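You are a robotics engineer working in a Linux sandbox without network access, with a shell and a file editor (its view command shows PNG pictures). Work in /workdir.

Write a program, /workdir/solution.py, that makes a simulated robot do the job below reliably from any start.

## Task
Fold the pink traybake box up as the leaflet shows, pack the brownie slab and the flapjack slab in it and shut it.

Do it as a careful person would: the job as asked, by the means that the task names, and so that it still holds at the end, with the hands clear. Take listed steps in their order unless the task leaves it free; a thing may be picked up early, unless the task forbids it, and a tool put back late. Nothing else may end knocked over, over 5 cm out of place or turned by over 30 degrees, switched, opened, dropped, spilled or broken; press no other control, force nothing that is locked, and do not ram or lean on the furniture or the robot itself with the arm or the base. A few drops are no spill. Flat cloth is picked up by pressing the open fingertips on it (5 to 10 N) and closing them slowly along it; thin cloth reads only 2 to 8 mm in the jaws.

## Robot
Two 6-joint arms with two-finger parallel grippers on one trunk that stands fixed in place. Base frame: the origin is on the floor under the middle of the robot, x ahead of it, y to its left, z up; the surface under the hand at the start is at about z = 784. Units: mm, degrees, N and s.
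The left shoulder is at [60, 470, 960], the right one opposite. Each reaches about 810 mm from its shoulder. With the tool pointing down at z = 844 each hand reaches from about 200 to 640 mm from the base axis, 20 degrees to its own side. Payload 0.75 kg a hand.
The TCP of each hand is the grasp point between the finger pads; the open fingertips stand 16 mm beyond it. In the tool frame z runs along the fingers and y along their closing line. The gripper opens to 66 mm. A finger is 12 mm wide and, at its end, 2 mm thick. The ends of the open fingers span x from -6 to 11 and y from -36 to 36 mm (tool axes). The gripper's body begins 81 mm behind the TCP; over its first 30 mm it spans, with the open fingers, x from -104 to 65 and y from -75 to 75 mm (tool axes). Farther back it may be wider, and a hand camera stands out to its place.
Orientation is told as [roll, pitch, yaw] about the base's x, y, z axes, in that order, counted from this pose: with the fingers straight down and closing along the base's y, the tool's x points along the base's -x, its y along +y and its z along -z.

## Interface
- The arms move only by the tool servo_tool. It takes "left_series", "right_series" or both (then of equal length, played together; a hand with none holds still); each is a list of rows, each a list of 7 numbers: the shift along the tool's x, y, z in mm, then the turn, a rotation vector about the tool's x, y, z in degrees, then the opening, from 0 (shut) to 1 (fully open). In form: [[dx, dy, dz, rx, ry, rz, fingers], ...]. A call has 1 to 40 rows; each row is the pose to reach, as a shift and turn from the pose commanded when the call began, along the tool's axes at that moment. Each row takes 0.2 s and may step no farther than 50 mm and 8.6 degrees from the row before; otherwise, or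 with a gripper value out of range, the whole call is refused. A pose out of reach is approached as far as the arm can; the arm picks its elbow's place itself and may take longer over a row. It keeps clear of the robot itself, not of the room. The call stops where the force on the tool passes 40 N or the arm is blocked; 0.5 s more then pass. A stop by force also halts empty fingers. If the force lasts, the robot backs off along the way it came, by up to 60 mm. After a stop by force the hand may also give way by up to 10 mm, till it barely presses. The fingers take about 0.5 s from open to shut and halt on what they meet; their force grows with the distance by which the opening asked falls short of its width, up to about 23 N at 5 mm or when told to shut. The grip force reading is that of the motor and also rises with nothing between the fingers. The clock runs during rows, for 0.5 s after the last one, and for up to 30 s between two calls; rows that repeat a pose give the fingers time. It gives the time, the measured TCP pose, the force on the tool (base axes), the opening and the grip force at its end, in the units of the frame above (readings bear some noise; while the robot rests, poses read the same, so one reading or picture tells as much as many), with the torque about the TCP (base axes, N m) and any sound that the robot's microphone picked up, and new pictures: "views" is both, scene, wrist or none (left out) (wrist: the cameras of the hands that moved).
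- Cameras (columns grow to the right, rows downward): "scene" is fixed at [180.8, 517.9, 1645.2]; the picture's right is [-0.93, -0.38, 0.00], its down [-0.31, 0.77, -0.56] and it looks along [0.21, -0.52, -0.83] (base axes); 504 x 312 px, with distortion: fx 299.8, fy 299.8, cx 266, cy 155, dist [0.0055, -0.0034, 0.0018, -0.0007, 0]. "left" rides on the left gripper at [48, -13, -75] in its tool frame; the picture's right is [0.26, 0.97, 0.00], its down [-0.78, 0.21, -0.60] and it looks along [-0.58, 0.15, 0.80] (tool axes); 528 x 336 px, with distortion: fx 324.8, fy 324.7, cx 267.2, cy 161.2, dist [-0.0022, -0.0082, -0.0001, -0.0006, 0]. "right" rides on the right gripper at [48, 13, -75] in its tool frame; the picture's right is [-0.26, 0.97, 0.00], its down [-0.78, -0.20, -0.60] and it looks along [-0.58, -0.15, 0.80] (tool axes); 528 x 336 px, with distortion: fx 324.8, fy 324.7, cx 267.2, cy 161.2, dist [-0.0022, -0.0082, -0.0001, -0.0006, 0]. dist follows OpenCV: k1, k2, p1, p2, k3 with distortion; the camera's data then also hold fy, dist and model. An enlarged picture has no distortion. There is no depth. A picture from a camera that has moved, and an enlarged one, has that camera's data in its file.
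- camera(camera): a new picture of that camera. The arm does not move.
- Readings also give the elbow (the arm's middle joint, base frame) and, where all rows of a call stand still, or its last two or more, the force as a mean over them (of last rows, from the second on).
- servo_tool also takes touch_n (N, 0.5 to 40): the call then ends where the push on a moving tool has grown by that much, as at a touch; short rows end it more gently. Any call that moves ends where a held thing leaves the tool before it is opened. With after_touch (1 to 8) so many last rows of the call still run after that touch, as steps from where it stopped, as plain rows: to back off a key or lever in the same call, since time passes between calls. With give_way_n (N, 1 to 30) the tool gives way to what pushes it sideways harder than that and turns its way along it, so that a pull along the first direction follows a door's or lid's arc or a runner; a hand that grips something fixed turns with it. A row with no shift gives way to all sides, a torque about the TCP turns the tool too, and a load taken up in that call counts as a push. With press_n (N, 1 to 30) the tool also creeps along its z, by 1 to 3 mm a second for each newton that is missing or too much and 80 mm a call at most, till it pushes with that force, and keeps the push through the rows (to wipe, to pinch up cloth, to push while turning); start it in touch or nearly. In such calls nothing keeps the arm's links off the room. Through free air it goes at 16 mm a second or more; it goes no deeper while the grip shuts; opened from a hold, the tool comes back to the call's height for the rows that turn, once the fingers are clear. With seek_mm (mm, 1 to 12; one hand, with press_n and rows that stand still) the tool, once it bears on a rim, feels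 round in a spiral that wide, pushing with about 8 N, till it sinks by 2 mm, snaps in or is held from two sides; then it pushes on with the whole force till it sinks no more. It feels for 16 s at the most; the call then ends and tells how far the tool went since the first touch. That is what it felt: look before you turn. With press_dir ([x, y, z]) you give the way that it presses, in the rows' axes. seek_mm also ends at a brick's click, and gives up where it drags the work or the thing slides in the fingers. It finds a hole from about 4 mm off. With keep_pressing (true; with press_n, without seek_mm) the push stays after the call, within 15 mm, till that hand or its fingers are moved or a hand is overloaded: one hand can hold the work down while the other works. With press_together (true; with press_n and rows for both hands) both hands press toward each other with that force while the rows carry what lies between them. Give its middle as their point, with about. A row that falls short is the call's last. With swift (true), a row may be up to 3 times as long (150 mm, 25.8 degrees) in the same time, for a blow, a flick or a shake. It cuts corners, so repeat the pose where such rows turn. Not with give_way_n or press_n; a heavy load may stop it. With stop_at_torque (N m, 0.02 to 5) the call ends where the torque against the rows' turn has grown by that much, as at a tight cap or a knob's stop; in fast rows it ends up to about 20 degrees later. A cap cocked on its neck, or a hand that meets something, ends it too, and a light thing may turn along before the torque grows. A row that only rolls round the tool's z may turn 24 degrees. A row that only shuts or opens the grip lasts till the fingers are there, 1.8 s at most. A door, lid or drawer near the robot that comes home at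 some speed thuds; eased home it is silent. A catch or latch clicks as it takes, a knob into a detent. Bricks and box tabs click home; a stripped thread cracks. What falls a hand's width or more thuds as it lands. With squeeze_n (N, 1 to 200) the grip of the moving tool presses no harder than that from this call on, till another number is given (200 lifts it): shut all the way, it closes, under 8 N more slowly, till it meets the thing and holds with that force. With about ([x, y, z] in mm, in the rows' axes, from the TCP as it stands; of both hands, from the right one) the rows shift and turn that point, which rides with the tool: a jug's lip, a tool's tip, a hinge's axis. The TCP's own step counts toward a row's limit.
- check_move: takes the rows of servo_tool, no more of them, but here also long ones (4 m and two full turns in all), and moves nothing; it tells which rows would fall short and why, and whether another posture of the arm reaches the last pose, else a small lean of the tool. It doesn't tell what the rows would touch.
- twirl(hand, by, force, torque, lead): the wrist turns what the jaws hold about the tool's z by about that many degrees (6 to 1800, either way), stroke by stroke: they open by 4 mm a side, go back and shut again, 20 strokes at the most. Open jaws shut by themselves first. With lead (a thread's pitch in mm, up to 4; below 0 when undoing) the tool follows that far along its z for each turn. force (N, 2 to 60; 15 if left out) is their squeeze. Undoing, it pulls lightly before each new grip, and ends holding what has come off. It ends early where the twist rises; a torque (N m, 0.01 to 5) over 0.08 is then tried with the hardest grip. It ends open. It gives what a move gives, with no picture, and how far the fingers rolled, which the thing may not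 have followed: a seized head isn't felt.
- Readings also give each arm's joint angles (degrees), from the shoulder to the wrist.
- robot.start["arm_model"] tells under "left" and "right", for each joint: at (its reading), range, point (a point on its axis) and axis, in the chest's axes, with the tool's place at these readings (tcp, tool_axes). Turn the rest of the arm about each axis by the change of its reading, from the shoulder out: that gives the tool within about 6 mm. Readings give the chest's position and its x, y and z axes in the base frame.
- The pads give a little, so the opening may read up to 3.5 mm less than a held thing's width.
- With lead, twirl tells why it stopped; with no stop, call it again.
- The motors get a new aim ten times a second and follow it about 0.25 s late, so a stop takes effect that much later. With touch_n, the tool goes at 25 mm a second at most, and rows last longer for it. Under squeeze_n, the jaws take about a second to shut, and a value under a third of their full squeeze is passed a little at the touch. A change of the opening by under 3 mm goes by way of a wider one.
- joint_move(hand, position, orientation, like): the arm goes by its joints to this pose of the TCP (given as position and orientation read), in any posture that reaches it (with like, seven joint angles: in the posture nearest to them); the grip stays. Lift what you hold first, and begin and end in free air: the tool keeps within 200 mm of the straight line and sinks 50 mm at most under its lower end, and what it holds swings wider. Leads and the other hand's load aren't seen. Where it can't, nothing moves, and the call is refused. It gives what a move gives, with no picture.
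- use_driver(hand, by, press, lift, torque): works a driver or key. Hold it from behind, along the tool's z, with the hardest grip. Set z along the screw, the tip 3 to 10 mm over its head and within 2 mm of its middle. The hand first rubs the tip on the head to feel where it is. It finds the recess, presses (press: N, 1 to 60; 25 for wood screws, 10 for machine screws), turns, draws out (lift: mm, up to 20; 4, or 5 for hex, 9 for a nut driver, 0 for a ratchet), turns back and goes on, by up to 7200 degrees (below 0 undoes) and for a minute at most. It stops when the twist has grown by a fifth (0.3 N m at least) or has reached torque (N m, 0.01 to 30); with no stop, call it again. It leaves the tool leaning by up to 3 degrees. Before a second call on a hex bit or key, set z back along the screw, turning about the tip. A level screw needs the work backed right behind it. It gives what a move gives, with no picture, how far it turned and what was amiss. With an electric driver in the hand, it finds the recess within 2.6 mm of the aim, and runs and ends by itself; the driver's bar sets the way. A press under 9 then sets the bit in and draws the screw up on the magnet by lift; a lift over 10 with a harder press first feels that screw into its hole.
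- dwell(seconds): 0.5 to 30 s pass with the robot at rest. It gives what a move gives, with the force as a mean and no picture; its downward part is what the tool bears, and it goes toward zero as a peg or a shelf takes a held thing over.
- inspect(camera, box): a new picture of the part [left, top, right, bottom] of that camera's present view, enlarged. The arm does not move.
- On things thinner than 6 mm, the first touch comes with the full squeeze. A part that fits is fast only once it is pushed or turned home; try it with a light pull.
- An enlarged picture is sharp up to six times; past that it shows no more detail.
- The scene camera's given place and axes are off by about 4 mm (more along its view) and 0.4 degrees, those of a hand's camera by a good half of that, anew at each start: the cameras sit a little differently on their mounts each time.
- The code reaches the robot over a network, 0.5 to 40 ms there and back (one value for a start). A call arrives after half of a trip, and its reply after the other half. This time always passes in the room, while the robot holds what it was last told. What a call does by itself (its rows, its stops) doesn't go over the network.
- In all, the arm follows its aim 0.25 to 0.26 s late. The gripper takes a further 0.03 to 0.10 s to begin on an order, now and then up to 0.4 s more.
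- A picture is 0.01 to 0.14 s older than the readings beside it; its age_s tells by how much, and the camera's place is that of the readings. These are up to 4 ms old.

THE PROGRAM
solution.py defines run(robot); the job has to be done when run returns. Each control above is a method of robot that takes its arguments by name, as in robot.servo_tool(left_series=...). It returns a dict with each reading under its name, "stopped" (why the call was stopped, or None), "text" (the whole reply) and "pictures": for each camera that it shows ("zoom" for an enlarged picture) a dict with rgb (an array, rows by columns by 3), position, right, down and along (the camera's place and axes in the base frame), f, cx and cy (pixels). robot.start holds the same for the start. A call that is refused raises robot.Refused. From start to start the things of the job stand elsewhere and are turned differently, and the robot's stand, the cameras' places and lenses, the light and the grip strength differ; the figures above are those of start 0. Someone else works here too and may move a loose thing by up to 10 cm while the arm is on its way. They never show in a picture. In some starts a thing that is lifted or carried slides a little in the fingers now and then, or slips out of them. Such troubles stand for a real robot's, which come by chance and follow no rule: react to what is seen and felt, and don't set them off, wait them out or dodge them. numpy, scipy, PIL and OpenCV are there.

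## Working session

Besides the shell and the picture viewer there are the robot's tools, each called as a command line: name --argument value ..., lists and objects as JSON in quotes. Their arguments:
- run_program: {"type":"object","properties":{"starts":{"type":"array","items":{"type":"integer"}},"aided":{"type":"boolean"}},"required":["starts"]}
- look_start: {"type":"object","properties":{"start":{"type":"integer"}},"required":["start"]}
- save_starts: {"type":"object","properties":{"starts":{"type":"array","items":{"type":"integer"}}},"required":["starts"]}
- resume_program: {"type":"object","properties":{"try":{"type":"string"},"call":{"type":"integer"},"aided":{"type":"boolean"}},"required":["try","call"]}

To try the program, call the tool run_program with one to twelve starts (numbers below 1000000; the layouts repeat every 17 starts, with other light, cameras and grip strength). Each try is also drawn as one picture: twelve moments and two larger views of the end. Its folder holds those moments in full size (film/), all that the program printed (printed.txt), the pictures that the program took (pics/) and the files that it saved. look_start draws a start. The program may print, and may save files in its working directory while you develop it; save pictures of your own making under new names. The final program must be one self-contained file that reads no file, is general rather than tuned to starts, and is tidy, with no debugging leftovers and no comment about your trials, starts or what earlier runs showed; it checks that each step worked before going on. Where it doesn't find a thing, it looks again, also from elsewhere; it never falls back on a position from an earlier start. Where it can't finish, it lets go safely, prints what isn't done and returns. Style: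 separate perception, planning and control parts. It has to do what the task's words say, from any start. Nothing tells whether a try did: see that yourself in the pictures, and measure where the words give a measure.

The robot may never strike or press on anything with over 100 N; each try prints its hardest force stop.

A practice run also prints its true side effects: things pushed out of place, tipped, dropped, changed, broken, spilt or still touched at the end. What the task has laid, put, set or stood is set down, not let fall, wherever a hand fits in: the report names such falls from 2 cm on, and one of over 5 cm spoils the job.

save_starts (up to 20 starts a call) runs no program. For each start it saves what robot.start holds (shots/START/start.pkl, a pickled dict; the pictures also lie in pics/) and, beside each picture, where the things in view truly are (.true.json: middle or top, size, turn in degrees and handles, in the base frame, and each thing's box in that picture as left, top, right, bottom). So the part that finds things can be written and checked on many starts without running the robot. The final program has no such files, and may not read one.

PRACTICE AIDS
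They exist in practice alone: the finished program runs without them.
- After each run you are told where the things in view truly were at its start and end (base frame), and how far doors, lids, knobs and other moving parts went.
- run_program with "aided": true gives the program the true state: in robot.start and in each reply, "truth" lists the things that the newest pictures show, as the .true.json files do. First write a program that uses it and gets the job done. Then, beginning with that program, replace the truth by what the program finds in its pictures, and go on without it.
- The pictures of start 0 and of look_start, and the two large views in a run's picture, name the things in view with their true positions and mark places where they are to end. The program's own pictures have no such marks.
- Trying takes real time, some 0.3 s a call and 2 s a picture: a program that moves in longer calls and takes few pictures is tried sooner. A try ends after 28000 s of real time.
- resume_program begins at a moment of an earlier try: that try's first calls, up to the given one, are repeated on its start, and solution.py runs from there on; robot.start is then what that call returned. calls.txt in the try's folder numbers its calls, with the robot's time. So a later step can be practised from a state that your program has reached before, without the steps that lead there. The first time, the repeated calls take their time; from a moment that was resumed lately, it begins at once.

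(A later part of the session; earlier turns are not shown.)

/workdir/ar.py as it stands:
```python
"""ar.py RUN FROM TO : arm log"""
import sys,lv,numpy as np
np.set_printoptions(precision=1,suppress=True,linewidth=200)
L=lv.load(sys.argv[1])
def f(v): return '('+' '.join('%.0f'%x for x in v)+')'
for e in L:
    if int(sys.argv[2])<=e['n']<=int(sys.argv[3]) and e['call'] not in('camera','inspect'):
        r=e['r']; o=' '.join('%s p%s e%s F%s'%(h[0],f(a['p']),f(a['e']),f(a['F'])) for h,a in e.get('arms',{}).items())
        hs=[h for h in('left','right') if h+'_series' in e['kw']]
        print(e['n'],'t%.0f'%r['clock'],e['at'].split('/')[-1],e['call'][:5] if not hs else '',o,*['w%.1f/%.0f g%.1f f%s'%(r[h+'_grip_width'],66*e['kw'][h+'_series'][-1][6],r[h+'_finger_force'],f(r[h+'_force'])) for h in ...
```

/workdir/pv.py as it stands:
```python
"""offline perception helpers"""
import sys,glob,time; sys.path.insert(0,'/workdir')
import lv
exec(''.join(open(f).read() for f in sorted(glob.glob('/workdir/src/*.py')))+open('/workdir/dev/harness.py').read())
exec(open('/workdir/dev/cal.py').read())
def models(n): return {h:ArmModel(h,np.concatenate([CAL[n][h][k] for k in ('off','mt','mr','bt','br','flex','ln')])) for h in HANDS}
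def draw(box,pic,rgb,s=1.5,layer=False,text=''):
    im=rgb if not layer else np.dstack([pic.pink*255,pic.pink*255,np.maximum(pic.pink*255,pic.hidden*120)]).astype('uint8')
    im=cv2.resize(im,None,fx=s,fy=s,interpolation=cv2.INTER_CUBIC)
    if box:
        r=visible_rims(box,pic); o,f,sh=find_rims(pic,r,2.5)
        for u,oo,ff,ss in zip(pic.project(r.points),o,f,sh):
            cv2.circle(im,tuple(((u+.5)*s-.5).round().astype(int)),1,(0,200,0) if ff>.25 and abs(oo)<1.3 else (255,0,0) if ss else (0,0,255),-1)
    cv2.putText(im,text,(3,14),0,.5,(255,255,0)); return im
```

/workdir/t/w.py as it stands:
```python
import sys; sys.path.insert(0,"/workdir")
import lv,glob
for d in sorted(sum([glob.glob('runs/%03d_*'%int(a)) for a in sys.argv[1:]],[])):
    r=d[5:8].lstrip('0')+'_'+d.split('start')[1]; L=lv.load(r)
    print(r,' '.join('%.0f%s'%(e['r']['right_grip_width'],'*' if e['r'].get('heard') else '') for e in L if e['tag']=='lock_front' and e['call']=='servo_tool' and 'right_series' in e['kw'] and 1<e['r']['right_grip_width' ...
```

run_program --starts '[73,76,82,104,105,106,107,110]' --aided true

```text
start 73: the program ran to its end; ended at 731 s after 384 calls; force stops 0; side effects: bake box back is still touched; picture: runs/066_start73/film.png
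truly, at the start (base frame, mm): pink traybake box middle [383.0, 44.0, 785.0], turned -20.0 degrees; brownie slab middle [400.0, -236.0, 793.0], turned 171.0 degrees; pink traybake box inside top [384.0, 45.0, 787.0], turned -20.0 degrees; flapjack slab middle [558.0, -186.0, 793.0], turned -142.0 degrees; pink traybake box left side middle [279.0, 82.0, 785.0], turned to -0.0 degrees (shut 90.0, open 0.0); pink traybake box back wall middle [420.0, 144.0, 785.0], turned to -0.0 degrees (shut 90.0, open 0.0); pink traybake box left back ear middle [314.0, 178.0, 785.0], turned to 0.0 degrees (shut 90.0, open 0.0); pink traybake box left front ear middle [244.0, -15.0, 785.0], turned to -0.0 degrees (shut 90.0, open 0.0); pink traybake box front wall middle [347.0, -56.0, 785.0], turned to -0.0 degrees (shut 90.0, open 0.0); pink traybake box right side middle [488.0, 6.0, 785.0], turned to -0.0 degrees (shut 90.0, open 0.0); pink traybake box wall top middle [336.0, -87.0, 785.0], turned to -0.0 degrees (shut 90.0, open 0.0); pink traybake box right back ear middle [523.0, 102.0, 785.0], turned to 0.0 degrees (shut 90.0, open 0.0); pink traybake box lid middle [454.0, 239.0, 785.0], turned to 0.0 degrees (shut 90.0, open 0.0); pink traybake box left lid wing middle [362.0, 276.0, 785.0], turned to 0.0 degrees (shut 90.0, open 0.0); pink traybake box inner wall middle [325.0, -118.0, 785.0], turned to 0.0 degrees (shut 90.0, open 0.0); pink traybake box right front ear middle [453.0, -91.0, 785.0], turned to -0.0 degrees (shut 90.0, open 0.0)
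truly, at the end (base frame, mm): pink traybake box middle [398.0, 72.0, 785.0], turned -3.0 degrees; brownie slab middle [400.0, -236.0, 793.0], turned 171.0 degrees; pink traybake box inside top [398.0, 73.0, 787.0], turned -3.0 degrees; flapjack slab middle [558.0, -186.0, 793.0], turned -142.0 degrees; pink traybake box back wall middle [403.0, 178.0, 785.0], turned to 0.0 degrees (shut 90.0, open 0.0); pink traybake box left back ear middle [349.0, 150.0, 815.0], turned to 84.8 degrees (shut 90.0, open 0.0); pink traybake box right back ear middle [453.0, 145.0, 815.0], turned to 85.5 degrees (shut 90.0, open 0.0); pink traybake box lid middle [407.0, 279.0, 785.0], turned to 0.0 degrees (shut 90.0, open 0.0); pink traybake box left side middle [316.0, 75.0, 815.0], turned to 89.8 degrees (shut 90.0, open 0.0); pink traybake box right side middle [479.0, 68.0, 815.0], turned to 89.8 degrees (shut 90.0, open 0.0); pink traybake box left lid wing middle [308.0, 287.0, 785.0], turned to 0.5 degrees (shut 90.0, open 0.0); pink traybake box right lid wing middle [507.0, 278.0, 785.0], turned to 0.3 degrees (shut 90.0, open 0.0); pink traybake box left front ear middle [342.0, 1.0, 815.0], turned to 89.6 degrees (shut 90.0, open 0.0); pink traybake box wall top middle [394.0, -2.0, 844.0], turned to 94.9 degrees (shut 90.0, open 0.0); pink traybake box front wall middle [394.0, -5.0, 815.0], turned to 89.6 degrees (shut 90.0, open 0.0); pink traybake box inner wall middle [395.0, 2.0, 814.0], turned to 84.4 degrees (shut 90.0, open 0.0)
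truly, parts that move: pink traybake box left side turns from 90 (shut) to 0 (open) degrees: -0 at the start, -0 to 146.9 on the way, 89.8 at the end; pink traybake box back wall turns from 90 (shut) to 0 (open) degrees: -0 at the start, -1.7 to 0.1 on the way, 0 at the end; pink traybake box left back ear turns from 90 (shut) to 0 (open) degrees: 0 at the start, -27.9 to 144.7 on the way, 84.8 at the end; pink traybake box left front ear turns from 90 (shut) to 0 (open) degrees: -0 at the start, -27.9 to 142.7 on the way, 89.6 at the end; pink traybake box front wall turns from 90 (shut) to 0 (open) degrees: -0 at the start, -0.2 to 90.4 on the way, 89.6 at the end; pink traybake box right side turns from 90 (shut) to 0 (open) degrees: -0 at the start, -0 to 147.4 on the way, 89.8 at the end; pink traybake box wall top turns from 90 (shut) to 0 (open) degrees: -0 at the start, -0.3 to 96.8 on the way, 94.9 at the end; pink traybake box right back ear turns from 90 (shut) to 0 (open) degrees: 0 at the start, -29.5 to 145.4 on the way, 85.5 at the end

start 76: the program ran to its end; ended at 749 s after 384 calls; force stops 0; side effects: bake box back is still touched; picture: runs/066_start76/film.png
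truly, at the start (base frame, mm): pink traybake box middle [370.0, 143.0, 785.0], turned -6.0 degrees; brownie slab middle [328.0, -135.0, 793.0], turned 177.0 degrees; pink traybake box inside top [370.0, 145.0, 787.0], turned -6.0 degrees; flapjack slab middle [547.0, -148.0, 793.0], turned 0.0 degrees; pink traybake box left side middle [259.0, 155.0, 785.0], turned to -0.0 degrees (shut 90.0, open 0.0); pink traybake box back wall middle [381.0, 249.0, 785.0], turned to -0.0 degrees (shut 90.0, open 0.0); pink traybake box left back ear middle [270.0, 257.0, 785.0], turned to 0.0 degrees (shut 90.0, open 0.0); pink traybake box left front ear middle [248.0, 53.0, 785.0], turned to -0.0 degrees (shut 90.0, open 0.0); pink traybake box front wall middle [358.0, 38.0, 785.0], turned to -0.0 degrees (shut 90.0, open 0.0); pink traybake box wall top middle [355.0, 5.0, 785.0], turned to -0.0 degrees (shut 90.0, open 0.0); pink traybake box right side middle [480.0, 132.0, 785.0], turned to -0.0 degrees (shut 90.0, open 0.0); pink traybake box right back ear middle [491.0, 234.0, 785.0], turned to 0.0 degrees (shut 90.0, open 0.0); pink traybake box inner wall middle [351.0, -27.0, 785.0], turned to 0.0 degrees (shut 90.0, open 0.0); pink traybake box lid middle [392.0, 350.0, 785.0], turned to 0.0 degrees (shut 90.0, open 0.0); pink traybake box left lid wing middle [293.0, 364.0, 785.0], turned to 0.0 degrees (shut 90.0, open 0.0); pink traybake box right front ear middle [469.0, 30.0, 785.0], turned to -0.0 degrees (shut 90.0, open 0.0)
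truly, at the end (base frame, mm): pink traybake box middle [399.0, 88.0, 785.0], turned -2.0 degrees; brownie slab middle [328.0, -135.0, 793.0], turned 177.0 degrees; pink traybake box inside top [399.0, 90.0, 787.0], turned -2.0 degrees; flapjack slab middle [547.0, -148.0, 793.0], turned 0.0 degrees; pink traybake box back wall middle [402.0, 195.0, 785.0], turned to 0.0 degrees (shut 90.0, open 0.0); pink traybake box left back ear middle [349.0, 165.0, 815.0], turned to 85.3 degrees (shut 90.0, open 0.0); pink traybake box right back ear middle [453.0, 163.0, 815.0], turned to 85.0 degrees (shut 90.0, open 0.0); pink traybake box lid middle [405.0, 296.0, 785.0], turned to 0.1 degrees (shut 90.0, open 0.0); pink traybake box left side middle [318.0, 91.0, 815.0], turned to 89.9 degrees (shut 90.0, open 0.0); pink traybake box right side middle [481.0, 86.0, 815.0], turned to 89.8 degrees (shut 90.0, open 0.0); pink traybake box left lid wing middle [305.0, 302.0, 785.0], turned to 0.2 degrees (shut 90.0, open 0.0); pink traybake box left front ear middle [345.0, 16.0, 815.0], turned to 89.6 degrees (shut 90.0, open 0.0); pink traybake box right lid wing middle [504.0, 296.0, 785.0], turned to 0.1 degrees (shut 90.0, open 0.0); pink traybake box wall top middle [397.0, 15.0, 844.0], turned to 94.9 degrees (shut 90.0, open 0.0); pink traybake box front wall middle [397.0, 12.0, 815.0], turned to 89.6 degrees (shut 90.0, open 0.0); pink traybake box inner wall middle [397.0, 19.0, 814.0], turned to 84.4 degrees (shut 90.0, open 0.0)
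truly, parts that move: pink traybake box left side turns from 90 (shut) to 0 (open) degrees: -0 at the start, -0 to 147.8 on the way, 89.9 at the end; pink traybake box back wall turns from 90 (shut) to 0 (open) degrees: -0 at the start, -1.6 to 0.9 on the way, 0 at the end; pink traybake box left back ear turns from 90 (shut) to 0 (open) degrees: 0 at the start, -31.7 to 145 on the way, 85.3 at the end; pink traybake box left front ear turns from 90 (shut) to 0 (open) degrees: -0 at the start, -31.8 to 146.7 on the way, 89.6 at the end; pink traybake box front wall turns from 90 (shut) to 0 (open) degrees: -0 at the start, -0.2 to 90.4 on the way, 89.6 at the end; pink traybake box wall top turns from 90 (shut) to 0 (open) degrees: -0 at the start, -0 to 96.9 on the way, 94.9 at the end; pink traybake box right side turns from 90 (shut) to 0 (open) degrees: -0 at the start, -0 to 146.8 on the way, 89.8 at the end; pink traybake box right back ear turns from 90 (shut) to 0 (open) degrees: 0 at the start, -27.9 to 144.9 on the way, 85 at the end

start 82: the program ran to its end; ended at 712 s after 368 calls; force stops 0; side effects: bake box back is still touched; picture: runs/066_start82/film.png
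truly, at the start (base frame, mm): pink traybake box middle [383.0, 103.0, 785.0], turned -12.0 degrees; brownie slab middle [419.0, -192.0, 793.0], turned 17.0 degrees; pink traybake box inside top [383.0, 104.0, 787.0], turned -12.0 degrees; flapjack slab middle [585.0, -175.0, 793.0], turned 48.0 degrees; pink traybake box left side middle [274.0, 126.0, 785.0], turned to -0.0 degrees (shut 90.0, open 0.0); pink traybake box left back ear middle [296.0, 227.0, 785.0], turned to 0.0 degrees (shut 90.0, open 0.0); pink traybake box back wall middle [405.0, 206.0, 785.0], turned to -0.0 degrees (shut 90.0, open 0.0); pink traybake box left front ear middle [252.0, 26.0, 785.0], turned to -0.0 degrees (shut 90.0, open 0.0); pink traybake box front wall middle [360.0, -1.0, 785.0], turned to -0.0 degrees (shut 90.0, open 0.0); pink traybake box wall top middle [353.0, -33.0, 785.0], turned to -0.0 degrees (shut 90.0, open 0.0); pink traybake box right side middle [491.0, 79.0, 785.0], turned to -0.0 degrees (shut 90.0, open 0.0); pink traybake box right back ear middle [513.0, 179.0, 785.0], turned to 0.0 degrees (shut 90.0, open 0.0); pink traybake box left lid wing middle [331.0, 330.0, 785.0], turned to 0.0 degrees (shut 90.0, open 0.0); pink traybake box lid middle [427.0, 305.0, 785.0], turned to 0.0 degrees (shut 90.0, open 0.0); pink traybake box inner wall middle [346.0, -65.0, 785.0], turned to -0.0 degrees (shut 90.0, open 0.0); pink traybake box right front ear middle [469.0, -22.0, 785.0], turned to -0.0 degrees (shut 90.0, open 0.0)
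truly, at the end (base frame, mm): pink traybake box middle [399.0, 68.0, 785.0], turned 0.0 degrees; brownie slab middle [419.0, -192.0, 793.0], turned 17.0 degrees; pink traybake box inside top [399.0, 70.0, 787.0], turned 0.0 degrees; flapjack slab middle [585.0, -175.0, 793.0], turned 48.0 degrees; pink traybake box back wall middle [399.0, 174.0, 785.0], turned to -0.0 degrees (shut 90.0, open 0.0); pink traybake box right back ear middle [451.0, 144.0, 815.0], turned to 85.3 degrees (shut 90.0, open 0.0); pink traybake box left back ear middle [347.0, 143.0, 815.0], turned to 85.4 degrees (shut 90.0, open 0.0); pink traybake box lid middle [398.0, 275.0, 785.0], turned to 0.3 degrees (shut 90.0, open 0.0); pink traybake box right side middle [481.0, 68.0, 815.0], turned to 89.7 degrees (shut 90.0, open 0.0); pink traybake box left side middle [318.0, 67.0, 815.0], turned to 89.7 degrees (shut 90.0, open 0.0); pink traybake box right lid wing middle [498.0, 279.0, 786.0], turned to 0.3 degrees (shut 90.0, open 0.0); pink traybake box left lid wing middle [299.0, 278.0, 786.0], turned to 0.4 degrees (shut 90.0, open 0.0); pink traybake box left front ear middle [348.0, -6.0, 815.0], turned to 89.6 degrees (shut 90.0, open 0.0); pink traybake box wall top middle [400.0, -6.0, 844.0], turned to 94.2 degrees (shut 90.0, open 0.0); pink traybake box front wall middle [400.0, -9.0, 815.0], turned to 89.6 degrees (shut 90.0, open 0.0); pink traybake box inner wall middle [400.0, -2.0, 814.0], turned to 85.1 degrees (shut 90.0, open 0.0)
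truly, parts that move: pink traybake box left side turns from 90 (shut) to 0 (open) degrees: -0 at the start, -0 to 146.9 on the way, 89.7 at the end; pink traybake box left back ear turns from 90 (shut) to 0 (open) degrees: 0 at the start, -27.9 to 145.1 on the way, 85.4 at the end; pink traybake box back wall turns from 90 (shut) to 0 (open) degrees: -0 at the start, -0.2 to 0.2 on the way, -0 at the end; pink traybake box left front ear turns from 90 (shut) to 0 (open) degrees: -0 at the start, -27.9 to 146.6 on the way, 89.6 at the end; pink traybake box front wall turns from 90 (shut) to 0 (open) degrees: -0 at the start, -0.7 to 90.4 on the way, 89.6 at the end; pink traybake box wall top turns from 90 (shut) to 0 (open) degrees: -0 at the start, -0 to 97.3 on the way, 94.2 at the end; pink traybake box right side turns from 90 (shut) to 0 (open) degrees: -0 at the start, -0 to 146.8 on the way, 89.7 at the end; pink traybake box right back ear turns from 90 (shut) to 0 (open) degrees: 0 at the start, -27.9 to 144.8 on the way, 85.3 at the end

start 104: the program ran to its end; ended at 682 s after 353 calls; force stops 0; side effects: bake box back is still touched; picture: runs/066_start104/film.png
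truly, at the start (base frame, mm): pink traybake box middle [366.0, 107.0, 785.0], turned 7.0 degrees; brownie slab middle [353.0, -156.0, 793.0], turned 9.0 degrees; pink traybake box inside top [366.0, 109.0, 787.0], turned 7.0 degrees; flapjack slab middle [516.0, -170.0, 793.0], turned -22.0 degrees; pink traybake box inner wall middle [388.0, -63.0, 785.0], turned to -0.0 degrees (shut 90.0, open 0.0); pink traybake box wall top middle [384.0, -31.0, 785.0], turned to -0.0 degrees (shut 90.0, open 0.0); pink traybake box left side middle [256.0, 93.0, 785.0], turned to -0.0 degrees (shut 90.0, open 0.0); pink traybake box back wall middle [353.0, 213.0, 785.0], turned to -0.0 degrees (shut 90.0, open 0.0); pink traybake box left front ear middle [269.0, -9.0, 785.0], turned to -0.0 degrees (shut 90.0, open 0.0); pink traybake box front wall middle [380.0, 2.0, 785.0], turned to -0.0 degrees (shut 90.0, open 0.0); pink traybake box left back ear middle [243.0, 195.0, 785.0], turned to 0.0 degrees (shut 90.0, open 0.0); pink traybake box right side middle [476.0, 121.0, 785.0], turned to -0.0 degrees (shut 90.0, open 0.0); pink traybake box right back ear middle [463.0, 223.0, 785.0], turned to 0.0 degrees (shut 90.0, open 0.0); pink traybake box lid middle [340.0, 313.0, 785.0], turned to 0.0 degrees (shut 90.0, open 0.0); pink traybake box left lid wing middle [241.0, 304.0, 785.0], turned to 0.0 degrees (shut 90.0, open 0.0); pink traybake box right front ear middle [489.0, 20.0, 785.0], turned to -0.0 degrees (shut 90.0, open 0.0)
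truly, at the end (base frame, mm): pink traybake box middle [399.0, 66.0, 785.0], turned 2.0 degrees; brownie slab middle [353.0, -156.0, 793.0], turned 9.0 degrees; pink traybake box inside top [399.0, 68.0, 787.0], turned 2.0 degrees; flapjack slab middle [516.0, -170.0, 793.0], turned -22.0 degrees; pink traybake box back wall middle [396.0, 172.0, 785.0], turned to 0.0 degrees (shut 90.0, open 0.0); pink traybake box right back ear middle [449.0, 144.0, 815.0], turned to 85.1 degrees (shut 90.0, open 0.0); pink traybake box left back ear middle [345.0, 140.0, 815.0], turned to 85.6 degrees (shut 90.0, open 0.0); pink traybake box lid middle [393.0, 273.0, 785.0], turned to 0.1 degrees (shut 90.0, open 0.0); pink traybake box right side middle [481.0, 69.0, 815.0], turned to 89.8 degrees (shut 90.0, open 0.0); pink traybake box left side middle [318.0, 64.0, 815.0], turned to 89.9 degrees (shut 90.0, open 0.0); pink traybake box right lid wing middle [492.0, 280.0, 785.0], turned to 0.2 degrees (shut 90.0, open 0.0); pink traybake box left lid wing middle [293.0, 274.0, 785.0], turned to 0.1 degrees (shut 90.0, open 0.0); pink traybake box left front ear middle [349.0, -9.0, 815.0], turned to 89.6 degrees (shut 90.0, open 0.0); pink traybake box wall top middle [401.0, -7.0, 844.0], turned to 94.5 degrees (shut 90.0, open 0.0); pink traybake box front wall middle [401.0, -11.0, 815.0], turned to 89.6 degrees (shut 90.0, open 0.0); pink traybake box inner wall middle [401.0, -3.0, 814.0], turned to 84.8 degrees (shut 90.0, open 0.0)
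truly, parts that move: pink traybake box inner wall turns from 90 (shut) to 0 (open) degrees: -0 at the start, -0 to 100 on the way, 84.8 at the end; pink traybake box wall top turns from 90 (shut) to 0 (open) degrees: -0 at the start, -0 to 96.6 on the way, 94.5 at the end; pink traybake box left side turns from 90 (shut) to 0 (open) degrees: -0 at the start, -0 to 149.8 on the way, 89.9 at the end; pink traybake box back wall turns from 90 (shut) to 0 (open) degrees: -0 at the start, -0.6 to 0.2 on the way, 0 at the end; pink traybake box left front ear turns from 90 (shut) to 0 (open) degrees: -0 at the start, -40.3 to 146.2 on the way, 89.6 at the end; pink traybake box front wall turns from 90 (shut) to 0 (open) degrees: -0 at the start, -0.2 to 90.4 on the way, 89.6 at the end; pink traybake box left back ear turns from 90 (shut) to 0 (open) degrees: 0 at the start, -40.2 to 145.4 on the way, 85.6 at the end; pink traybake box right side turns from 90 (shut) to 0 (open) degrees: -0 at the start, -0 to 145.8 on the way, 89.8 at the end

start 105: the program ran to its end; ended at 728 s after 378 calls; force stops 0; side effects: bake box back is still touched; picture: runs/066_start105/film.png
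truly, at the start (base frame, mm): pink traybake box middle [488.0, 165.0, 785.0], turned 7.0 degrees; brownie slab middle [420.0, -198.0, 793.0], turned -69.0 degrees; pink traybake box inside top [488.0, 167.0, 787.0], turned 7.0 degrees; flapjack slab middle [669.0, -210.0, 793.0], turned -129.0 degrees; pink traybake box left side middle [378.0, 152.0, 785.0], turned to -0.0 degrees (shut 90.0, open 0.0); pink traybake box left front ear middle [391.0, 50.0, 785.0], turned to -0.0 degrees (shut 90.0, open 0.0); pink traybake box left back ear middle [365.0, 253.0, 785.0], turned to 0.0 degrees (shut 90.0, open 0.0); pink traybake box front wall middle [502.0, 60.0, 785.0], turned to -0.0 degrees (shut 90.0, open 0.0); pink traybake box back wall middle [475.0, 271.0, 785.0], turned to -0.0 degrees (shut 90.0, open 0.0); pink traybake box wall top middle [506.0, 27.0, 785.0], turned to -0.0 degrees (shut 90.0, open 0.0); pink traybake box left lid wing middle [364.0, 362.0, 785.0], turned to 0.0 degrees (shut 90.0, open 0.0); pink traybake box inner wall middle [510.0, -5.0, 785.0], turned to 0.0 degrees (shut 90.0, open 0.0); pink traybake box lid middle [463.0, 371.0, 785.0], turned to 0.0 degrees (shut 90.0, open 0.0)
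truly, at the end (base frame, mm): pink traybake box middle [403.0, 76.0, 785.0], turned 1.0 degrees; brownie slab middle [420.0, -198.0, 793.0], turned -69.0 degrees; pink traybake box inside top [403.0, 78.0, 787.0], turned 1.0 degrees; flapjack slab middle [669.0, -210.0, 793.0], turned -129.0 degrees; pink traybake box back wall middle [401.0, 182.0, 785.0], turned to 0.0 degrees (shut 90.0, open 0.0); pink traybake box right back ear middle [454.0, 152.0, 815.0], turned to 86.1 degrees (shut 90.0, open 0.0); pink traybake box left back ear middle [349.0, 151.0, 815.0], turned to 85.5 degrees (shut 90.0, open 0.0); pink traybake box lid middle [399.0, 283.0, 785.0], turned to 0.0 degrees (shut 90.0, open 0.0); pink traybake box right side middle [484.0, 78.0, 815.0], turned to 89.7 degrees (shut 90.0, open 0.0); pink traybake box left side middle [321.0, 75.0, 815.0], turned to 89.7 degrees (shut 90.0, open 0.0); pink traybake box left front ear middle [352.0, 2.0, 815.0], turned to 89.6 degrees (shut 90.0, open 0.0); pink traybake box right lid wing middle [499.0, 289.0, 785.0], turned to 0.2 degrees (shut 90.0, open 0.0); pink traybake box wall top middle [404.0, 3.0, 844.0], turned to 94.3 degrees (shut 90.0, open 0.0); pink traybake box left lid wing middle [300.0, 285.0, 785.0], turned to 0.3 degrees (shut 90.0, open 0.0); pink traybake box front wall middle [404.0, -1.0, 815.0], turned to 89.6 degrees (shut 90.0, open 0.0); pink traybake box inner wall middle [404.0, 6.0, 814.0], turned to 84.9 degrees (shut 90.0, open 0.0)
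truly, parts that move: pink traybake box left side turns from 90 (shut) to 0 (open) degrees: -0 at the start, -0 to 146.8 on the way, 89.7 at the end; pink traybake box left front ear turns from 90 (shut) to 0 (open) degrees: -0 at the start, -27.9 to 145.7 on the way, 89.6 at the end; pink traybake box left back ear turns from 90 (shut) to 0 (open) degrees: 0 at the start, -27.9 to 145.6 on the way, 85.5 at the end; pink traybake box front wall turns from 90 (shut) to 0 (open) degrees: -0 at the start, -0.2 to 90.4 on the way, 89.6 at the end; pink traybake box back wall turns from 90 (shut) to 0 (open) degrees: -0 at the start, -1.9 to 0.1 on the way, 0 at the end; pink traybake box wall top turns from 90 (shut) to 0 (open) degrees: -0 at the start, -0 to 97.4 on the way, 94.3 at the end; pink traybake box left lid wing turns from 90 (shut) to 0 (open) degrees: 0 at the start, 0 to 0.5 on the way, 0.3 at the end; pink traybake box inner wall turns from 90 (shut) to 0 (open) degrees: 0 at the start, 0 to 106.8 on the way, 84.9 at the end

start 106: the program ran to its end; ended at 698 s after 371 calls; force stops 0; side effects: bake box back is still touched; picture: runs/066_start106/film.png
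truly, at the start (base frame, mm): pink traybake box middle [433.0, 104.0, 785.0], turned -10.0 degrees; brownie slab middle [402.0, -182.0, 793.0], turned -17.0 degrees; pink traybake box inside top [434.0, 106.0, 787.0], turned -10.0 degrees; flapjack slab middle [556.0, -166.0, 793.0], turned 112.0 degrees; pink traybake box left side middle [324.0, 124.0, 785.0], turned to -0.0 degrees (shut 90.0, open 0.0); pink traybake box left front ear middle [306.0, 23.0, 785.0], turned to -0.0 degrees (shut 90.0, open 0.0); pink traybake box left back ear middle [343.0, 225.0, 785.0], turned to 0.0 degrees (shut 90.0, open 0.0); pink traybake box front wall middle [414.0, 0.0, 785.0], turned to -0.0 degrees (shut 90.0, open 0.0); pink traybake box back wall middle [453.0, 209.0, 785.0], turned to -0.0 degrees (shut 90.0, open 0.0); pink traybake box wall top middle [408.0, -33.0, 785.0], turned to -0.0 degrees (shut 90.0, open 0.0); pink traybake box inner wall middle [402.0, -65.0, 785.0], turned to -0.0 degrees (shut 90.0, open 0.0); pink traybake box right side middle [543.0, 84.0, 785.0], turned to -0.0 degrees (shut 90.0, open 0.0); pink traybake box left lid wing middle [374.0, 329.0, 785.0], turned to 0.0 degrees (shut 90.0, open 0.0); pink traybake box right front ear middle [524.0, -17.0, 785.0], turned to -0.0 degrees (shut 90.0, open 0.0); pink traybake box lid middle [471.0, 308.0, 785.0], turned to 0.0 degrees (shut 90.0, open 0.0); pink traybake box right back ear middle [561.0, 185.0, 785.0], turned to 0.0 degrees (shut 90.0, open 0.0)
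truly, at the end (base frame, mm): pink traybake box middle [403.0, 67.0, 785.0], turned -2.0 degrees; brownie slab middle [402.0, -182.0, 793.0], turned -17.0 degrees; pink traybake box inside top [403.0, 69.0, 787.0], turned -2.0 degrees; flapjack slab middle [556.0, -166.0, 793.0], turned 112.0 degrees; pink traybake box back wall middle [407.0, 173.0, 785.0], turned to 0.0 degrees (shut 90.0, open 0.0); pink traybake box right back ear middle [458.0, 140.0, 815.0], turned to 86.0 degrees (shut 90.0, open 0.0); pink traybake box left back ear middle [354.0, 144.0, 815.0], turned to 86.3 degrees (shut 90.0, open 0.0); pink traybake box lid middle [411.0, 274.0, 785.0], turned to 0.0 degrees (shut 90.0, open 0.0); pink traybake box right side middle [485.0, 64.0, 815.0], turned to 89.8 degrees (shut 90.0, open 0.0); pink traybake box left side middle [322.0, 70.0, 815.0], turned to 89.8 degrees (shut 90.0, open 0.0); pink traybake box right lid wing middle [510.0, 274.0, 785.0], turned to 0.2 degrees (shut 90.0, open 0.0); pink traybake box left front ear middle [348.0, -5.0, 815.0], turned to 89.6 degrees (shut 90.0, open 0.0); pink traybake box left lid wing middle [312.0, 281.0, 785.0], turned to 0.4 degrees (shut 90.0, open 0.0); pink traybake box wall top middle [401.0, -7.0, 844.0], turned to 94.5 degrees (shut 90.0, open 0.0); pink traybake box front wall middle [400.0, -10.0, 815.0], turned to 89.6 degrees (shut 90.0, open 0.0); pink traybake box inner wall middle [401.0, -3.0, 814.0], turned to 84.8 degrees (shut 90.0, open 0.0)
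truly, parts that move: pink traybake box left side turns from 90 (shut) to 0 (open) degrees: -0 at the start, -0 to 148.1 on the way, 89.8 at the end; pink traybake box left front ear turns from 90 (shut) to 0 (open) degrees: -0 at the start, -33.1 to 146.2 on the way, 89.6 at the end; pink traybake box left back ear turns from 90 (shut) to 0 (open) degrees: 0 at the start, -33 to 146.4 on the way, 86.3 at the end; pink traybake box front wall turns from 90 (shut) to 0 (open) degrees: -0 at the start, -0.2 to 90.4 on the way, 89.6 at the end; pink traybake box back wall turns from 90 (shut) to 0 (open) degrees: -0 at the start, -2.3 to 0.1 on the way, 0 at the end; pink traybake box wall top turns from 90 (shut) to 0 (open) degrees: -0 at the start, -0 to 96.3 on the way, 94.5 at the end; pink traybake box inner wall turns from 90 (shut) to 0 (open) degrees: -0 at the start, -0 to 105 on the way, 84.8 at the end; pink traybake box right side turns from 90 (shut) to 0 (open) degrees: -0 at the start, -0 to 147.2 on the way, 89.8 at the end

start 107: the program ran to its end; ended at 631 s after 327 calls; force stops 0; side effects: bake box is still touched; picture: runs/066_start107/film.png
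truly, at the start (base frame, mm): pink traybake box middle [383.0, 44.0, 785.0], turned -20.0 degrees; brownie slab middle [401.0, -236.0, 793.0], turned 171.0 degrees; pink traybake box inside top [384.0, 45.0, 787.0], turned -20.0 degrees; flapjack slab middle [558.0, -186.0, 793.0], turned -142.0 degrees; pink traybake box left side middle [279.0, 82.0, 785.0], turned to -0.0 degrees (shut 90.0, open 0.0); pink traybake box back wall middle [420.0, 144.0, 785.0], turned to -0.0 degrees (shut 90.0, open 0.0); pink traybake box left back ear middle [314.0, 178.0, 785.0], turned to 0.0 degrees (shut 90.0, open 0.0); pink traybake box front wall middle [347.0, -56.0, 785.0], turned to -0.0 degrees (shut 90.0, open 0.0); pink traybake box left front ear middle [244.0, -15.0, 785.0], turned to -0.0 degrees (shut 90.0, open 0.0); pink traybake box right side middle [488.0, 6.0, 785.0], turned to -0.0 degrees (shut 90.0, open 0.0); pink traybake box wall top middle [336.0, -87.0, 785.0], turned to -0.0 degrees (shut 90.0, open 0.0); pink traybake box right back ear middle [523.0, 103.0, 785.0], turned to 0.0 degrees (shut 90.0, open 0.0); pink traybake box inner wall middle [325.0, -118.0, 785.0], turned to 0.0 degrees (shut 90.0, open 0.0); pink traybake box lid middle [454.0, 239.0, 785.0], turned to 0.0 degrees (shut 90.0, open 0.0); pink traybake box left lid wing middle [362.0, 276.0, 785.0], turned to 0.0 degrees (shut 90.0, open 0.0); pink traybake box right front ear middle [453.0, -90.0, 785.0], turned to -0.0 degrees (shut 90.0, open 0.0)
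truly, at the end (base frame, mm): pink traybake box middle [395.0, 177.0, 785.0], turned -3.0 degrees; brownie slab middle [401.0, -236.0, 793.0], turned 171.0 degrees; pink traybake box inside top [395.0, 178.0, 787.0], turned -3.0 degrees; flapjack slab middle [558.0, -186.0, 793.0], turned -142.0 degrees; pink traybake box front wall middle [388.0, 71.0, 785.0], turned to 0.1 degrees (shut 90.0, open 0.0); pink traybake box wall top middle [386.0, 38.0, 785.0], turned to -0.5 degrees (shut 90.0, open 0.0); pink traybake box left front ear middle [299.0, 80.0, 814.0], turned to -13.0 degrees (shut 90.0, open 0.0); pink traybake box left side middle [312.0, 182.0, 815.0], turned to 87.2 degrees (shut 90.0, open 0.0); pink traybake box inner wall middle [384.0, 6.0, 790.0], turned to 11.1 degrees (shut 90.0, open 0.0); pink traybake box right front ear middle [499.0, 68.0, 791.0], turned to 0.1 degrees (shut 90.0, open 0.0); pink traybake box right back ear middle [511.0, 273.0, 791.0], turned to 0.0 degrees (shut 90.0, open 0.0); pink traybake box right side middle [505.0, 170.0, 791.0], turned to 11.1 degrees (shut 90.0, open 0.0); pink traybake box back wall middle [401.0, 283.0, 785.0], turned to 0.0 degrees (shut 90.0, open 0.0); pink traybake box left back ear middle [311.0, 284.0, 814.0], turned to -13.0 degrees (shut 90.0, open 0.0); pink traybake box right lid wing middle [507.0, 381.0, 785.0], turned to 0.4 degrees (shut 90.0, open 0.0); pink traybake box lid middle [407.0, 384.0, 785.0], turned to -0.1 degrees (shut 90.0, open 0.0)
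truly, parts that move: pink traybake box left side turns from 90 (shut) to 0 (open) degrees: -0 at the start, -0 to 146.7 on the way, 87.2 at the end; pink traybake box back wall turns from 90 (shut) to 0 (open) degrees: -0 at the start, -0.1 to 0.1 on the way, 0 at the end; pink traybake box left back ear turns from 90 (shut) to 0 (open) degrees: 0 at the start, -27.9 to 0.1 on the way, -13 at the end; pink traybake box front wall turns from 90 (shut) to 0 (open) degrees: -0 at the start, -0.2 to 0.1 on the way, 0.1 at the end; pink traybake box left front ear turns from 90 (shut) to 0 (open) degrees: -0 at the start, -27.9 to 0.1 on the way, -13 at the end; pink traybake box right side turns from 90 (shut) to 0 (open) degrees: -0 at the start, -0 to 29.1 on the way, 11.1 at the end; pink traybake box wall top turns from 90 (shut) to 0 (open) degrees: -0 at the start, -0.6 to 7.3 on the way, -0.5 at the end; pink traybake box right back ear turns from 90 (shut) to 0 (open) degrees: 0 at the start, 0 to 0.1 on the way, 0 at the end

start 110: the program ran to its end; ended at 876 s after 447 calls; force stops 0; side effects: bake box back is still touched; picture: runs/066_start110/film.png
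truly, at the start (base frame, mm): pink traybake box middle [370.0, 144.0, 785.0], turned -6.0 degrees; brownie slab middle [328.0, -135.0, 793.0], turned 177.0 degrees; pink traybake box inside top [370.0, 145.0, 787.0], turned -6.0 degrees; flapjack slab middle [547.0, -148.0, 793.0], turned 0.0 degrees; pink traybake box left side middle [259.0, 155.0, 785.0], turned to -0.0 degrees (shut 90.0, open 0.0); pink traybake box left front ear middle [248.0, 53.0, 785.0], turned to -0.0 degrees (shut 90.0, open 0.0); pink traybake box front wall middle [358.0, 38.0, 785.0], turned to -0.0 degrees (shut 90.0, open 0.0); pink traybake box left back ear middle [270.0, 257.0, 785.0], turned to 0.0 degrees (shut 90.0, open 0.0); pink traybake box wall top middle [355.0, 5.0, 785.0], turned to -0.0 degrees (shut 90.0, open 0.0); pink traybake box back wall middle [381.0, 249.0, 785.0], turned to -0.0 degrees (shut 90.0, open 0.0); pink traybake box inner wall middle [351.0, -27.0, 785.0], turned to 0.0 degrees (shut 90.0, open 0.0); pink traybake box right side middle [480.0, 132.0, 785.0], turned to -0.0 degrees (shut 90.0, open 0.0); pink traybake box right front ear middle [469.0, 30.0, 785.0], turned to -0.0 degrees (shut 90.0, open 0.0); pink traybake box left lid wing middle [293.0, 364.0, 785.0], turned to 0.0 degrees (shut 90.0, open 0.0); pink traybake box right back ear middle [491.0, 234.0, 785.0], turned to 0.0 degrees (shut 90.0, open 0.0); pink traybake box lid middle [392.0, 350.0, 785.0], turned to 0.0 degrees (shut 90.0, open 0.0)
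truly, at the end (base frame, mm): pink traybake box middle [392.0, 72.0, 785.0], turned 1.0 degrees; brownie slab middle [328.0, -135.0, 793.0], turned 177.0 degrees; pink traybake box inside top [392.0, 73.0, 787.0], turned 1.0 degrees; flapjack slab middle [547.0, -148.0, 793.0], turned 0.0 degrees; pink traybake box back wall middle [390.0, 178.0, 785.0], turned to 0.0 degrees (shut 90.0, open 0.0); pink traybake box right back ear middle [443.0, 148.0, 815.0], turned to 85.3 degrees (shut 90.0, open 0.0); pink traybake box left back ear middle [339.0, 146.0, 815.0], turned to 85.2 degrees (shut 90.0, open 0.0); pink traybake box lid middle [389.0, 279.0, 785.0], turned to 0.0 degrees (shut 90.0, open 0.0); pink traybake box right side middle [474.0, 73.0, 815.0], turned to 89.5 degrees (shut 90.0, open 0.0); pink traybake box left side middle [311.0, 70.0, 815.0], turned to 89.5 degrees (shut 90.0, open 0.0); pink traybake box left front ear middle [341.0, -3.0, 815.0], turned to 89.6 degrees (shut 90.0, open 0.0); pink traybake box right lid wing middle [488.0, 284.0, 785.0], turned to 0.3 degrees (shut 90.0, open 0.0); pink traybake box left lid wing middle [289.0, 281.0, 785.0], turned to 0.3 degrees (shut 90.0, open 0.0); pink traybake box wall top middle [394.0, -2.0, 844.0], turned to 92.2 degrees (shut 90.0, open 0.0); pink traybake box front wall middle [394.0, -5.0, 815.0], turned to 89.5 degrees (shut 90.0, open 0.0); pink traybake box inner wall middle [394.0, 2.0, 815.0], turned to 87.1 degrees (shut 90.0, open 0.0)
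truly, parts that move: pink traybake box left side turns from 90 (shut) to 0 (open) degrees: -0 at the start, -0 to 146.1 on the way, 89.5 at the end; pink traybake box left front ear turns from 90 (shut) to 0 (open) degrees: -0 at the start, -27.1 to 142.6 on the way, 89.6 at the end; pink traybake box front wall turns from 90 (shut) to 0 (open) degrees: -0 at the start, -0.2 to 90.5 on the way, 89.5 at the end; pink traybake box left back ear turns from 90 (shut) to 0 (open) degrees: 0 at the start, -27 to 145.8 on the way, 85.2 at the end; pink traybake box wall top turns from 90 (shut) to 0 (open) degrees: -0 at the start, -0 to 92.2 on the way, 92.2 at the end; pink traybake box back wall turns from 90 (shut) to 0 (open) degrees: -0 at the start, -3.2 to 0.4 on the way, 0 at the end; pink traybake box inner wall turns from 90 (shut) to 0 (open) degrees: 0 at the start, 0 to 121.7 on the way, 87.1 at the end; pink traybake box right side turns from 90 (shut) to 0 (open) degrees: -0 at the start, -0 to 149.8 on the way, 89.5 at the end
```

```bash
cd /workdir && for d in runs/066_*; do echo "--- $d"; sed -n '/== lock_front/,$p' $d/out.txt | grep -v -E "drag|==|STOP.*row 2[89]" | cut -c1-130; done; python3 t/w.py 66; cut -c1-220 runs/066_start107/out.txt | head -60
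```

```text
--- runs/066_start104
  SOUND 338 click, click
  344 look_at_ FR=90 WT=80(-37~7) IW=99(-44~8) NFE=90
  353 look_at_ WT=94(-44~7) IW=85(-19~7)
--- runs/066_start105
  SOUND 344 click, click
  363 look_at_ FR=90 WT=88(-36~7) IW=91(-26~7) NFE=90(-3~0)
  378 look_at_ WT=94(-4~10) IW=85(+5~10)
--- runs/066_start106
  STOP 330 lock_front/lock_tabs/roll_front ['stopped in row 1 (right hand): the held thing left the tool; the commanded pose is no
  SOUND 337 click, click
  343 press_ed l [ 41 -69  34] err [-15   2 -29] w0
  356 look_at_ FR=90 WT=83(-25~3) IW=96(-32~4) NFE=90
  371 look_at_ WT=94(-36~3) IW=85(-22~4)
--- runs/066_start107
--- runs/066_start110
  351 roll_fro r [  0 -66  40] err [ 8  2 13] w23
  352 close_wa r [  0 -72  39] err [ 8  0 12] w8
  360 press_ed l [ 45 -66  37] err [-11   5 -26] w0
  369 press_ed l [ 40 -65  32] err [-16   6 -31] w0
  370 start_ta r [-12 -81   8] err [ -4  -9 -19] w11
  378 press_ed l [ 40 -68  32] err [-16   3 -31] w0
  379 start_ta r [-10 -81   9] err [ -2 -10 -18] w11
  390 look_at_ FR=52 WT=34(+5~4) IW=70(-4~4) NFE=85
  SOUND 421 click, click
  432 look_at_ FR=90 WT=80(-30~3) IW=99(-25~4) NFE=90(-3~0) FFE=90
  447 look_at_ WT=92(-41~4) IW=87(-4~6)
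--- runs/066_start73
  STOP 345 lock_front/lock_tabs/roll_front ['stopped in row 1 (right hand): the held thing left the tool; the commanded pose is no
  SOUND 357 click, click
  369 look_at_ FR=90 WT=80(+11~10) IW=100(-9~10) NS=90 NFE=90
  384 look_at_ WT=95(-42~2) IW=84(+4~5)
--- runs/066_start76
  SOUND 356 click, click
  369 look_at_ (400 95 -0.6) FR=90 WT=92(-29~6) IW=87(-33~8) NFE=90
  384 look_at_ WT=95(-12~7) IW=84(+21~7)
--- runs/066_start82
  SOUND 353 click, click
  359 look_at_ FR=90 WT=80(-25~7) IW=99(-26~8) NFE=90(-4~0)
  368 look_at_ WT=94(-53~6) IW=85(-33~7)
66_104 14 9*
66_105 12 8 9 9
66_106 11 8 9 9
66_107 
66_110 8 9 9 8 11 8 11 8 9 10 8 10*
66_73 9 9 9*
66_76 17 16 13 9 9 10
66_82 13 8*
== survey 0 t0
  cal 5+5/16 (384 41 -20.3) [ 0.  -2.6 -0.4]
  75 survey b none
  75 survey f (239 -155 -32.3) ERR[-2.6  3.   0.  -0.2] tilt 0
== square_up 75 t112
  79 hold (382 43 -20.4)
  88 drag (394 176 -3.6)
  cal 11+10/26 (395 175 -3.6) [ 1.8 -5.  -0.4]
  cal 18+15/37 (396 175 -3.6) [ 2.7 -4.9 -0.5]
== start_creases 229 t365
  245 pinch NS=12
  258 pinch FS=11
  273 pinch IW=11
== fold_sides 273 t473
  294 check_cr NS=87 NFE=-13 NBE=-13
  304 check_cr FS=11(+21~1) FFE=0(+119~2) FBE=0(-16~2)
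  310 stroke l [-4 53 22] err [-12  -2 -13] w65
  315 check_cr FS=11(+21~1) FFE=0(+121~2) FBE=0(-15~2)
  326 check_cr FS=11(+8~1) FFE=0(+113~2) FBE=0(-6~2)
EXC Failure("couldn't fold the far side") [('fold_sides', 1690), ('fold', 1672), ('ensure', 1412)]
  327 peek (397 172 -4.0) 
```

```bash
cd /workdir && sed -n '1,/== fold_ears/p' runs/065_start107/out.txt | cut -c1-150; python3 ar.py 66_107 274 304; cat lk.py | head -30; python3 lk.py 66_107 294 304
```

```text
== survey 0 t0
  cal 5+5/16 (384 41 -20.3) [ 0.2 -3.1 -0.4]
  75 survey b none
  75 survey f (238 -154 -32.8) ERR[-2.9  3.8  0.  -0.7] tilt 0
== square_up 75 t112
  79 hold (382 42 -20.3)
  88 drag (395 176 -3.7)
  cal 11+11/26 (396 175 -3.7) [ 1.9 -4.9 -0.5]
== start_creases 157 t247
  173 pinch NS=12
  186 pinch FS=11
  201 pinch IW=9
== fold_sides 201 t351
  222 check_cr NS=87 NFE=-13 NBE=-13
  232 check_cr FS=88 FFE=-14 FBE=-14
== fold_ears 232 t432
274 t478 hover  l p(-100 119 149) e(-0 -1 -1) F(0 0 0) w64.7/66 g0.1 f(0 -1 -1)  
275 t479 hover joint   
276 t480 hover   w65.9/66 g0.1 f(-3 -2 -0)  
277 t483 hover   w65.9/66 g0.1 f(-3 -4 1)  
278 t484 hover  r p(-1 -49 70) e(-1 1 0) F(0 0 0) w65.9/66 g0.1 f(0 -0 -0)  
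282 t488 hold  r p(-1 -51 7) e(-1 -1 0) F(0 0 -18) w0.0/0 g16.9 f(3 4 16)  
283 t491 hover   w64.7/66 g0.0 f(4 -4 -0)  
284 t492 hover   w64.7/66 g0.1 f(-0 -0 4)  
285 t494 hover  l p(-119 53 77) e(1 -2 1) F(0 0 0) w64.7/66 g0.1 f(2 -2 1)  
286 t495 stroke  l p(-120 55 25) e(0 -0 -1) F(0 0 0) w64.7/66 g0.0 f(0 -1 -2)  
287 t496 settle  l p(-121 54 25) e(-1 -1 -0) F(0 0 0) w64.7/66 g0.0 f(1 -1 -2)  
288 t500 stroke  l p(-99 53 31) e(-3 -1 0) F(2 0 3) w65.9/66 g1.9 f(-5 0 -2)  
289 t503 stroke  l p(-10 54 42) e(-1 -1 4) F(6 -0 -10) w64.7/66 g0.2 f(-7 1 12)  
290 t516 stroke dwell   
291 t519 stroke  l p(-60 54 64) e(6 -0 5) F(4 0 1) w64.7/66 g0.1 f(1 -1 0)  
292 t520 rise  l p(-69 55 97) e(-2 0 -0) F(0 0 0) w64.7/66 g0.3 f(-0 1 -2)  
295 t526 hover  l p(120 57 96) e(-0 1 -2) F(0 0 0) w64.7/66 g0.1 f(10 -4 0)  
296 t528 stroke  l p(118 55 23) e(-2 -1 -3) F(0 0 0) w64.7/66 g0.0 f(10 -4 -1)  
297 t529 settle  l p(120 55 28) e(-0 -1 2) F(0 0 0) w64.7/66 g0.0 f(-6 2 -1)  
298 t532 stroke  l p(97 51 41) e(1 -5 11) F(-2 0 3) w64.7/66 g0.0 f(6 -3 1)  
299 t536 stroke  l p(-2 55 29) e(-11 -0 -10) F(-6 0 -10) w64.7/66 g0.0 f(-1 1 -2)  
300 t548 stroke dwell   
301 t551 stroke  l p(61 52 61) e(-6 -4 3) F(-4 0 1) w64.7/66 g0.0 f(-3 2 -1)  
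302 t553 rise  l p(69 55 100) e(2 -0 3) F(0 0 0) w64.7/66 g0.1 f(1 -1 -0)  
"""lk.py RUN N [N...] : redo a logged look offline and draw prior / result / truth"""
from pv import *
def looks(run):
    L=lv.load(run); out={}
    for i,e in enumerate(L):
        if 'look' in e:
            k=thaw(e['look'],None); n=len(k['frames']); datas=[next(iter(x['r']['pictures'].values())) for x in L[i-n+1:i+1]]
            k['datas']=datas; k['at']=e['at']; out[e['n']]=k
    return out
def pics(k): return [Picture(d,f,(1.5,0.05) if j==0 else (1.2,0.25)) for j,(d,f) in enumerate(zip(k['datas'],k['frames']))]
if __name__=='__main__':
    K=looks(sys.argv[1]); ims=[]
    for n in map(int,[a for a in sys.argv[2:] if a[0]!='-']):
        k=K[n]; P=pics(k); r=follow_likeliest(k.get('boxes',[k['box']]),P,k['changed'])
        print(n,k['at'],k['changed'],r and (r.matched.sum(),r.shown.sum()))
        for c in CREASES:
            t=k['true'].angles[c] if k['true'] else 0
            if abs(t)>2 or abs(k['box'].angles[c])>2 or r and abs(r.box.angles[c])>2: print('   %s prior %.0f got %s true %.0f'%(short(c),k['box'].angles[c],r and round(r.box.angles[c]),t),end=';')
        print()
        for d,p in zip(k['datas'],P):
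            ims.append(draw(r.box if r and '-t' not in sys.argv else k['true'] or k['box'],p,d['rgb'],0.85,'-l' in sys.argv,str(n)))
    lv.tile(ims,3 if len(ims)!=4 else 2)
294 fold_sides/fold/check_crease ['near side', 'near front ear', 'near back ear'] (np.int64(310), np.float64(363.0))
   IW prior 10 got 11 true 11;   NS prior 85 got 87 true 87;   NFE prior -17 got -13 true -13;   NBE prior -17 got -13 true -13;   FS prior 11 got 11 true 11;
304 fold_sides/fold/check_crease ['far side', 'far front ear', 'far back ear'] (np.int64(226), np.float64(310.0))
   IW prior 11 got 10 true 11;   NS prior 87 got 87 true 87;   NFE prior -13 got -12 true -13;   NBE prior -13 got -14 true -13;   FS prior 85 got 32 true 11;   FFE prior -17 got 119 true 0;   FBE prior -17 got -16 true 0;
```

View /workdir/pics/m.png

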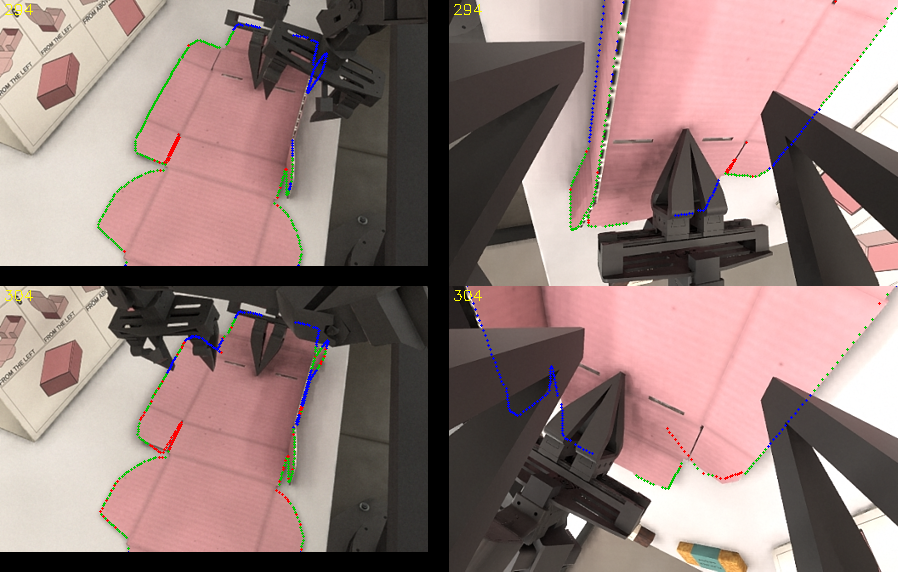

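```bash
cd /workdir && python3 ar.py 65_107 223 227; for r in runs/065_* runs/066_* runs/061_*; do echo -n "$(basename $r) "; grep "cal " $r/out.txt | tail -1; done | cut -c1-90
```

```text
223 t405 hover  l p(120 56 97) e(-0 0 -0) F(0 0 0) w65.9/66 g0.1 f(-5 1 -2)  
224 t407 stroke  l p(120 55 27) e(0 -1 1) F(0 0 0) w65.9/66 g0.1 f(-7 1 0)  
225 t408 settle  l p(120 55 24) e(-0 0 -2) F(0 0 0) w65.9/66 g0.0 f(-1 0 -2)  
226 t411 stroke  l p(98 57 34) e(2 2 4) F(-2 -0 3) w65.9/66 g0.0 f(6 -1 -2)  
227 t415 stroke  l p(12 58 40) e(2 2 2) F(-6 -0 -10) w65.9/66 g0.1 f(5 0 12)  
065_start100   cal 16+15/32 (397 183 -0.5) [-2.1  4.1  0.5]
065_start101   cal 14+12/31 (396 186 -0.0) [-1.5 -3.1 -0.3]
065_start102   cal 16+16/32 (405 172 3.3) [-7.7 -4.9 -0.4]
065_start103   cal 16+16/32 (402 184 -0.3) [ 1.5  0.1 -0.1]
065_start104   cal 15+13/29 (398 181 0.2) [2.5 2.5 0.1]
065_start105   cal 15+14/32 (405 181 2.2) [-2.9 -1.5 -0.2]
065_start106   cal 16+16/32 (398 182 -1.2) [-5.4  4.4  0.6]
065_start107   cal 11+11/26 (396 175 -3.7) [ 1.9 -4.9 -0.5]
065_start108   cal 13+20/35 (393 181 -2.0) [-0.4  0.7  0.2]
065_start109   cal 16+16/32 (396 184 -3.0) [5.6 1.8 0.2]
065_start110   cal 13+15/29 (393 181 -0.9) [-0.2  3.9  0.5]
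065_start111   cal 16+16/32 (397 185 -2.0) [-3.4 -0.1  0.4]
066_start104   cal 15+13/29 (397 181 0.1) [1.7 2.7 0.1]
066_start105   cal 15+14/32 (405 181 2.2) [-2.6 -1.4 -0.2]
066_start106   cal 16+16/32 (397 182 -1.0) [-4.5  4.4  0.7]
066_start107   cal 18+15/37 (396 175 -3.6) [ 2.7 -4.9 -0.5]
066_start110   cal 14+14/30 (394 183 -0.9) [-0.6  3.9  0.5]
066_start73   cal 16+14/31 (395 174 -2.7) [ 2.1 -4.6 -0.6]
066_start76   cal 14+13/28 (394 184 -0.4) [-0.4  4.9  0.5]
066_start82   cal 15+13/28 (396 182 -1.5) [-0.7  0.1 -0.2]
061_start68   cal 14+13/31 (398 185 -0.2) [-7.3 -3.  -0.2]
061_start69   cal 16+16/32 (402 183 -0.5) [ 1.  -0.6 -0. ]
061_start71   cal 15+13/32 (405 182 2.0) [-2.6 -2.1 -0.2]
061_start73   cal 16+14/31 (395 174 -3.0) [ 2.4 -4.6 -0.4]
061_start74   cal 4+17/32 (371 134 -9.8) [1.5 1.  0.3]
061_start76   cal 13+14/28 (394 186 -0.7) [-0.2  5.   0.6]
061_start77   cal 16+16/32 (397 185 -1.8) [-3.5  0.3  0.4]
061_start79   cal 16+16/32 (395 184 -0.5) [-5.6 -0.4  0.4]
061_start80   cal 15+16/32 (405 183 2.9) [-0.4 -4.  -0.5]
061_start81   cal 16+16/32 (396 218 -0.2) [-7.3  1.   0.2]
061_start82   cal 13+14/28 (396 182 -1.5) [-0.5  0.3 -0.2]
061_start83   cal 16+16/32 (399 184 -0.8) [-0.9  2.8  0.3]
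```

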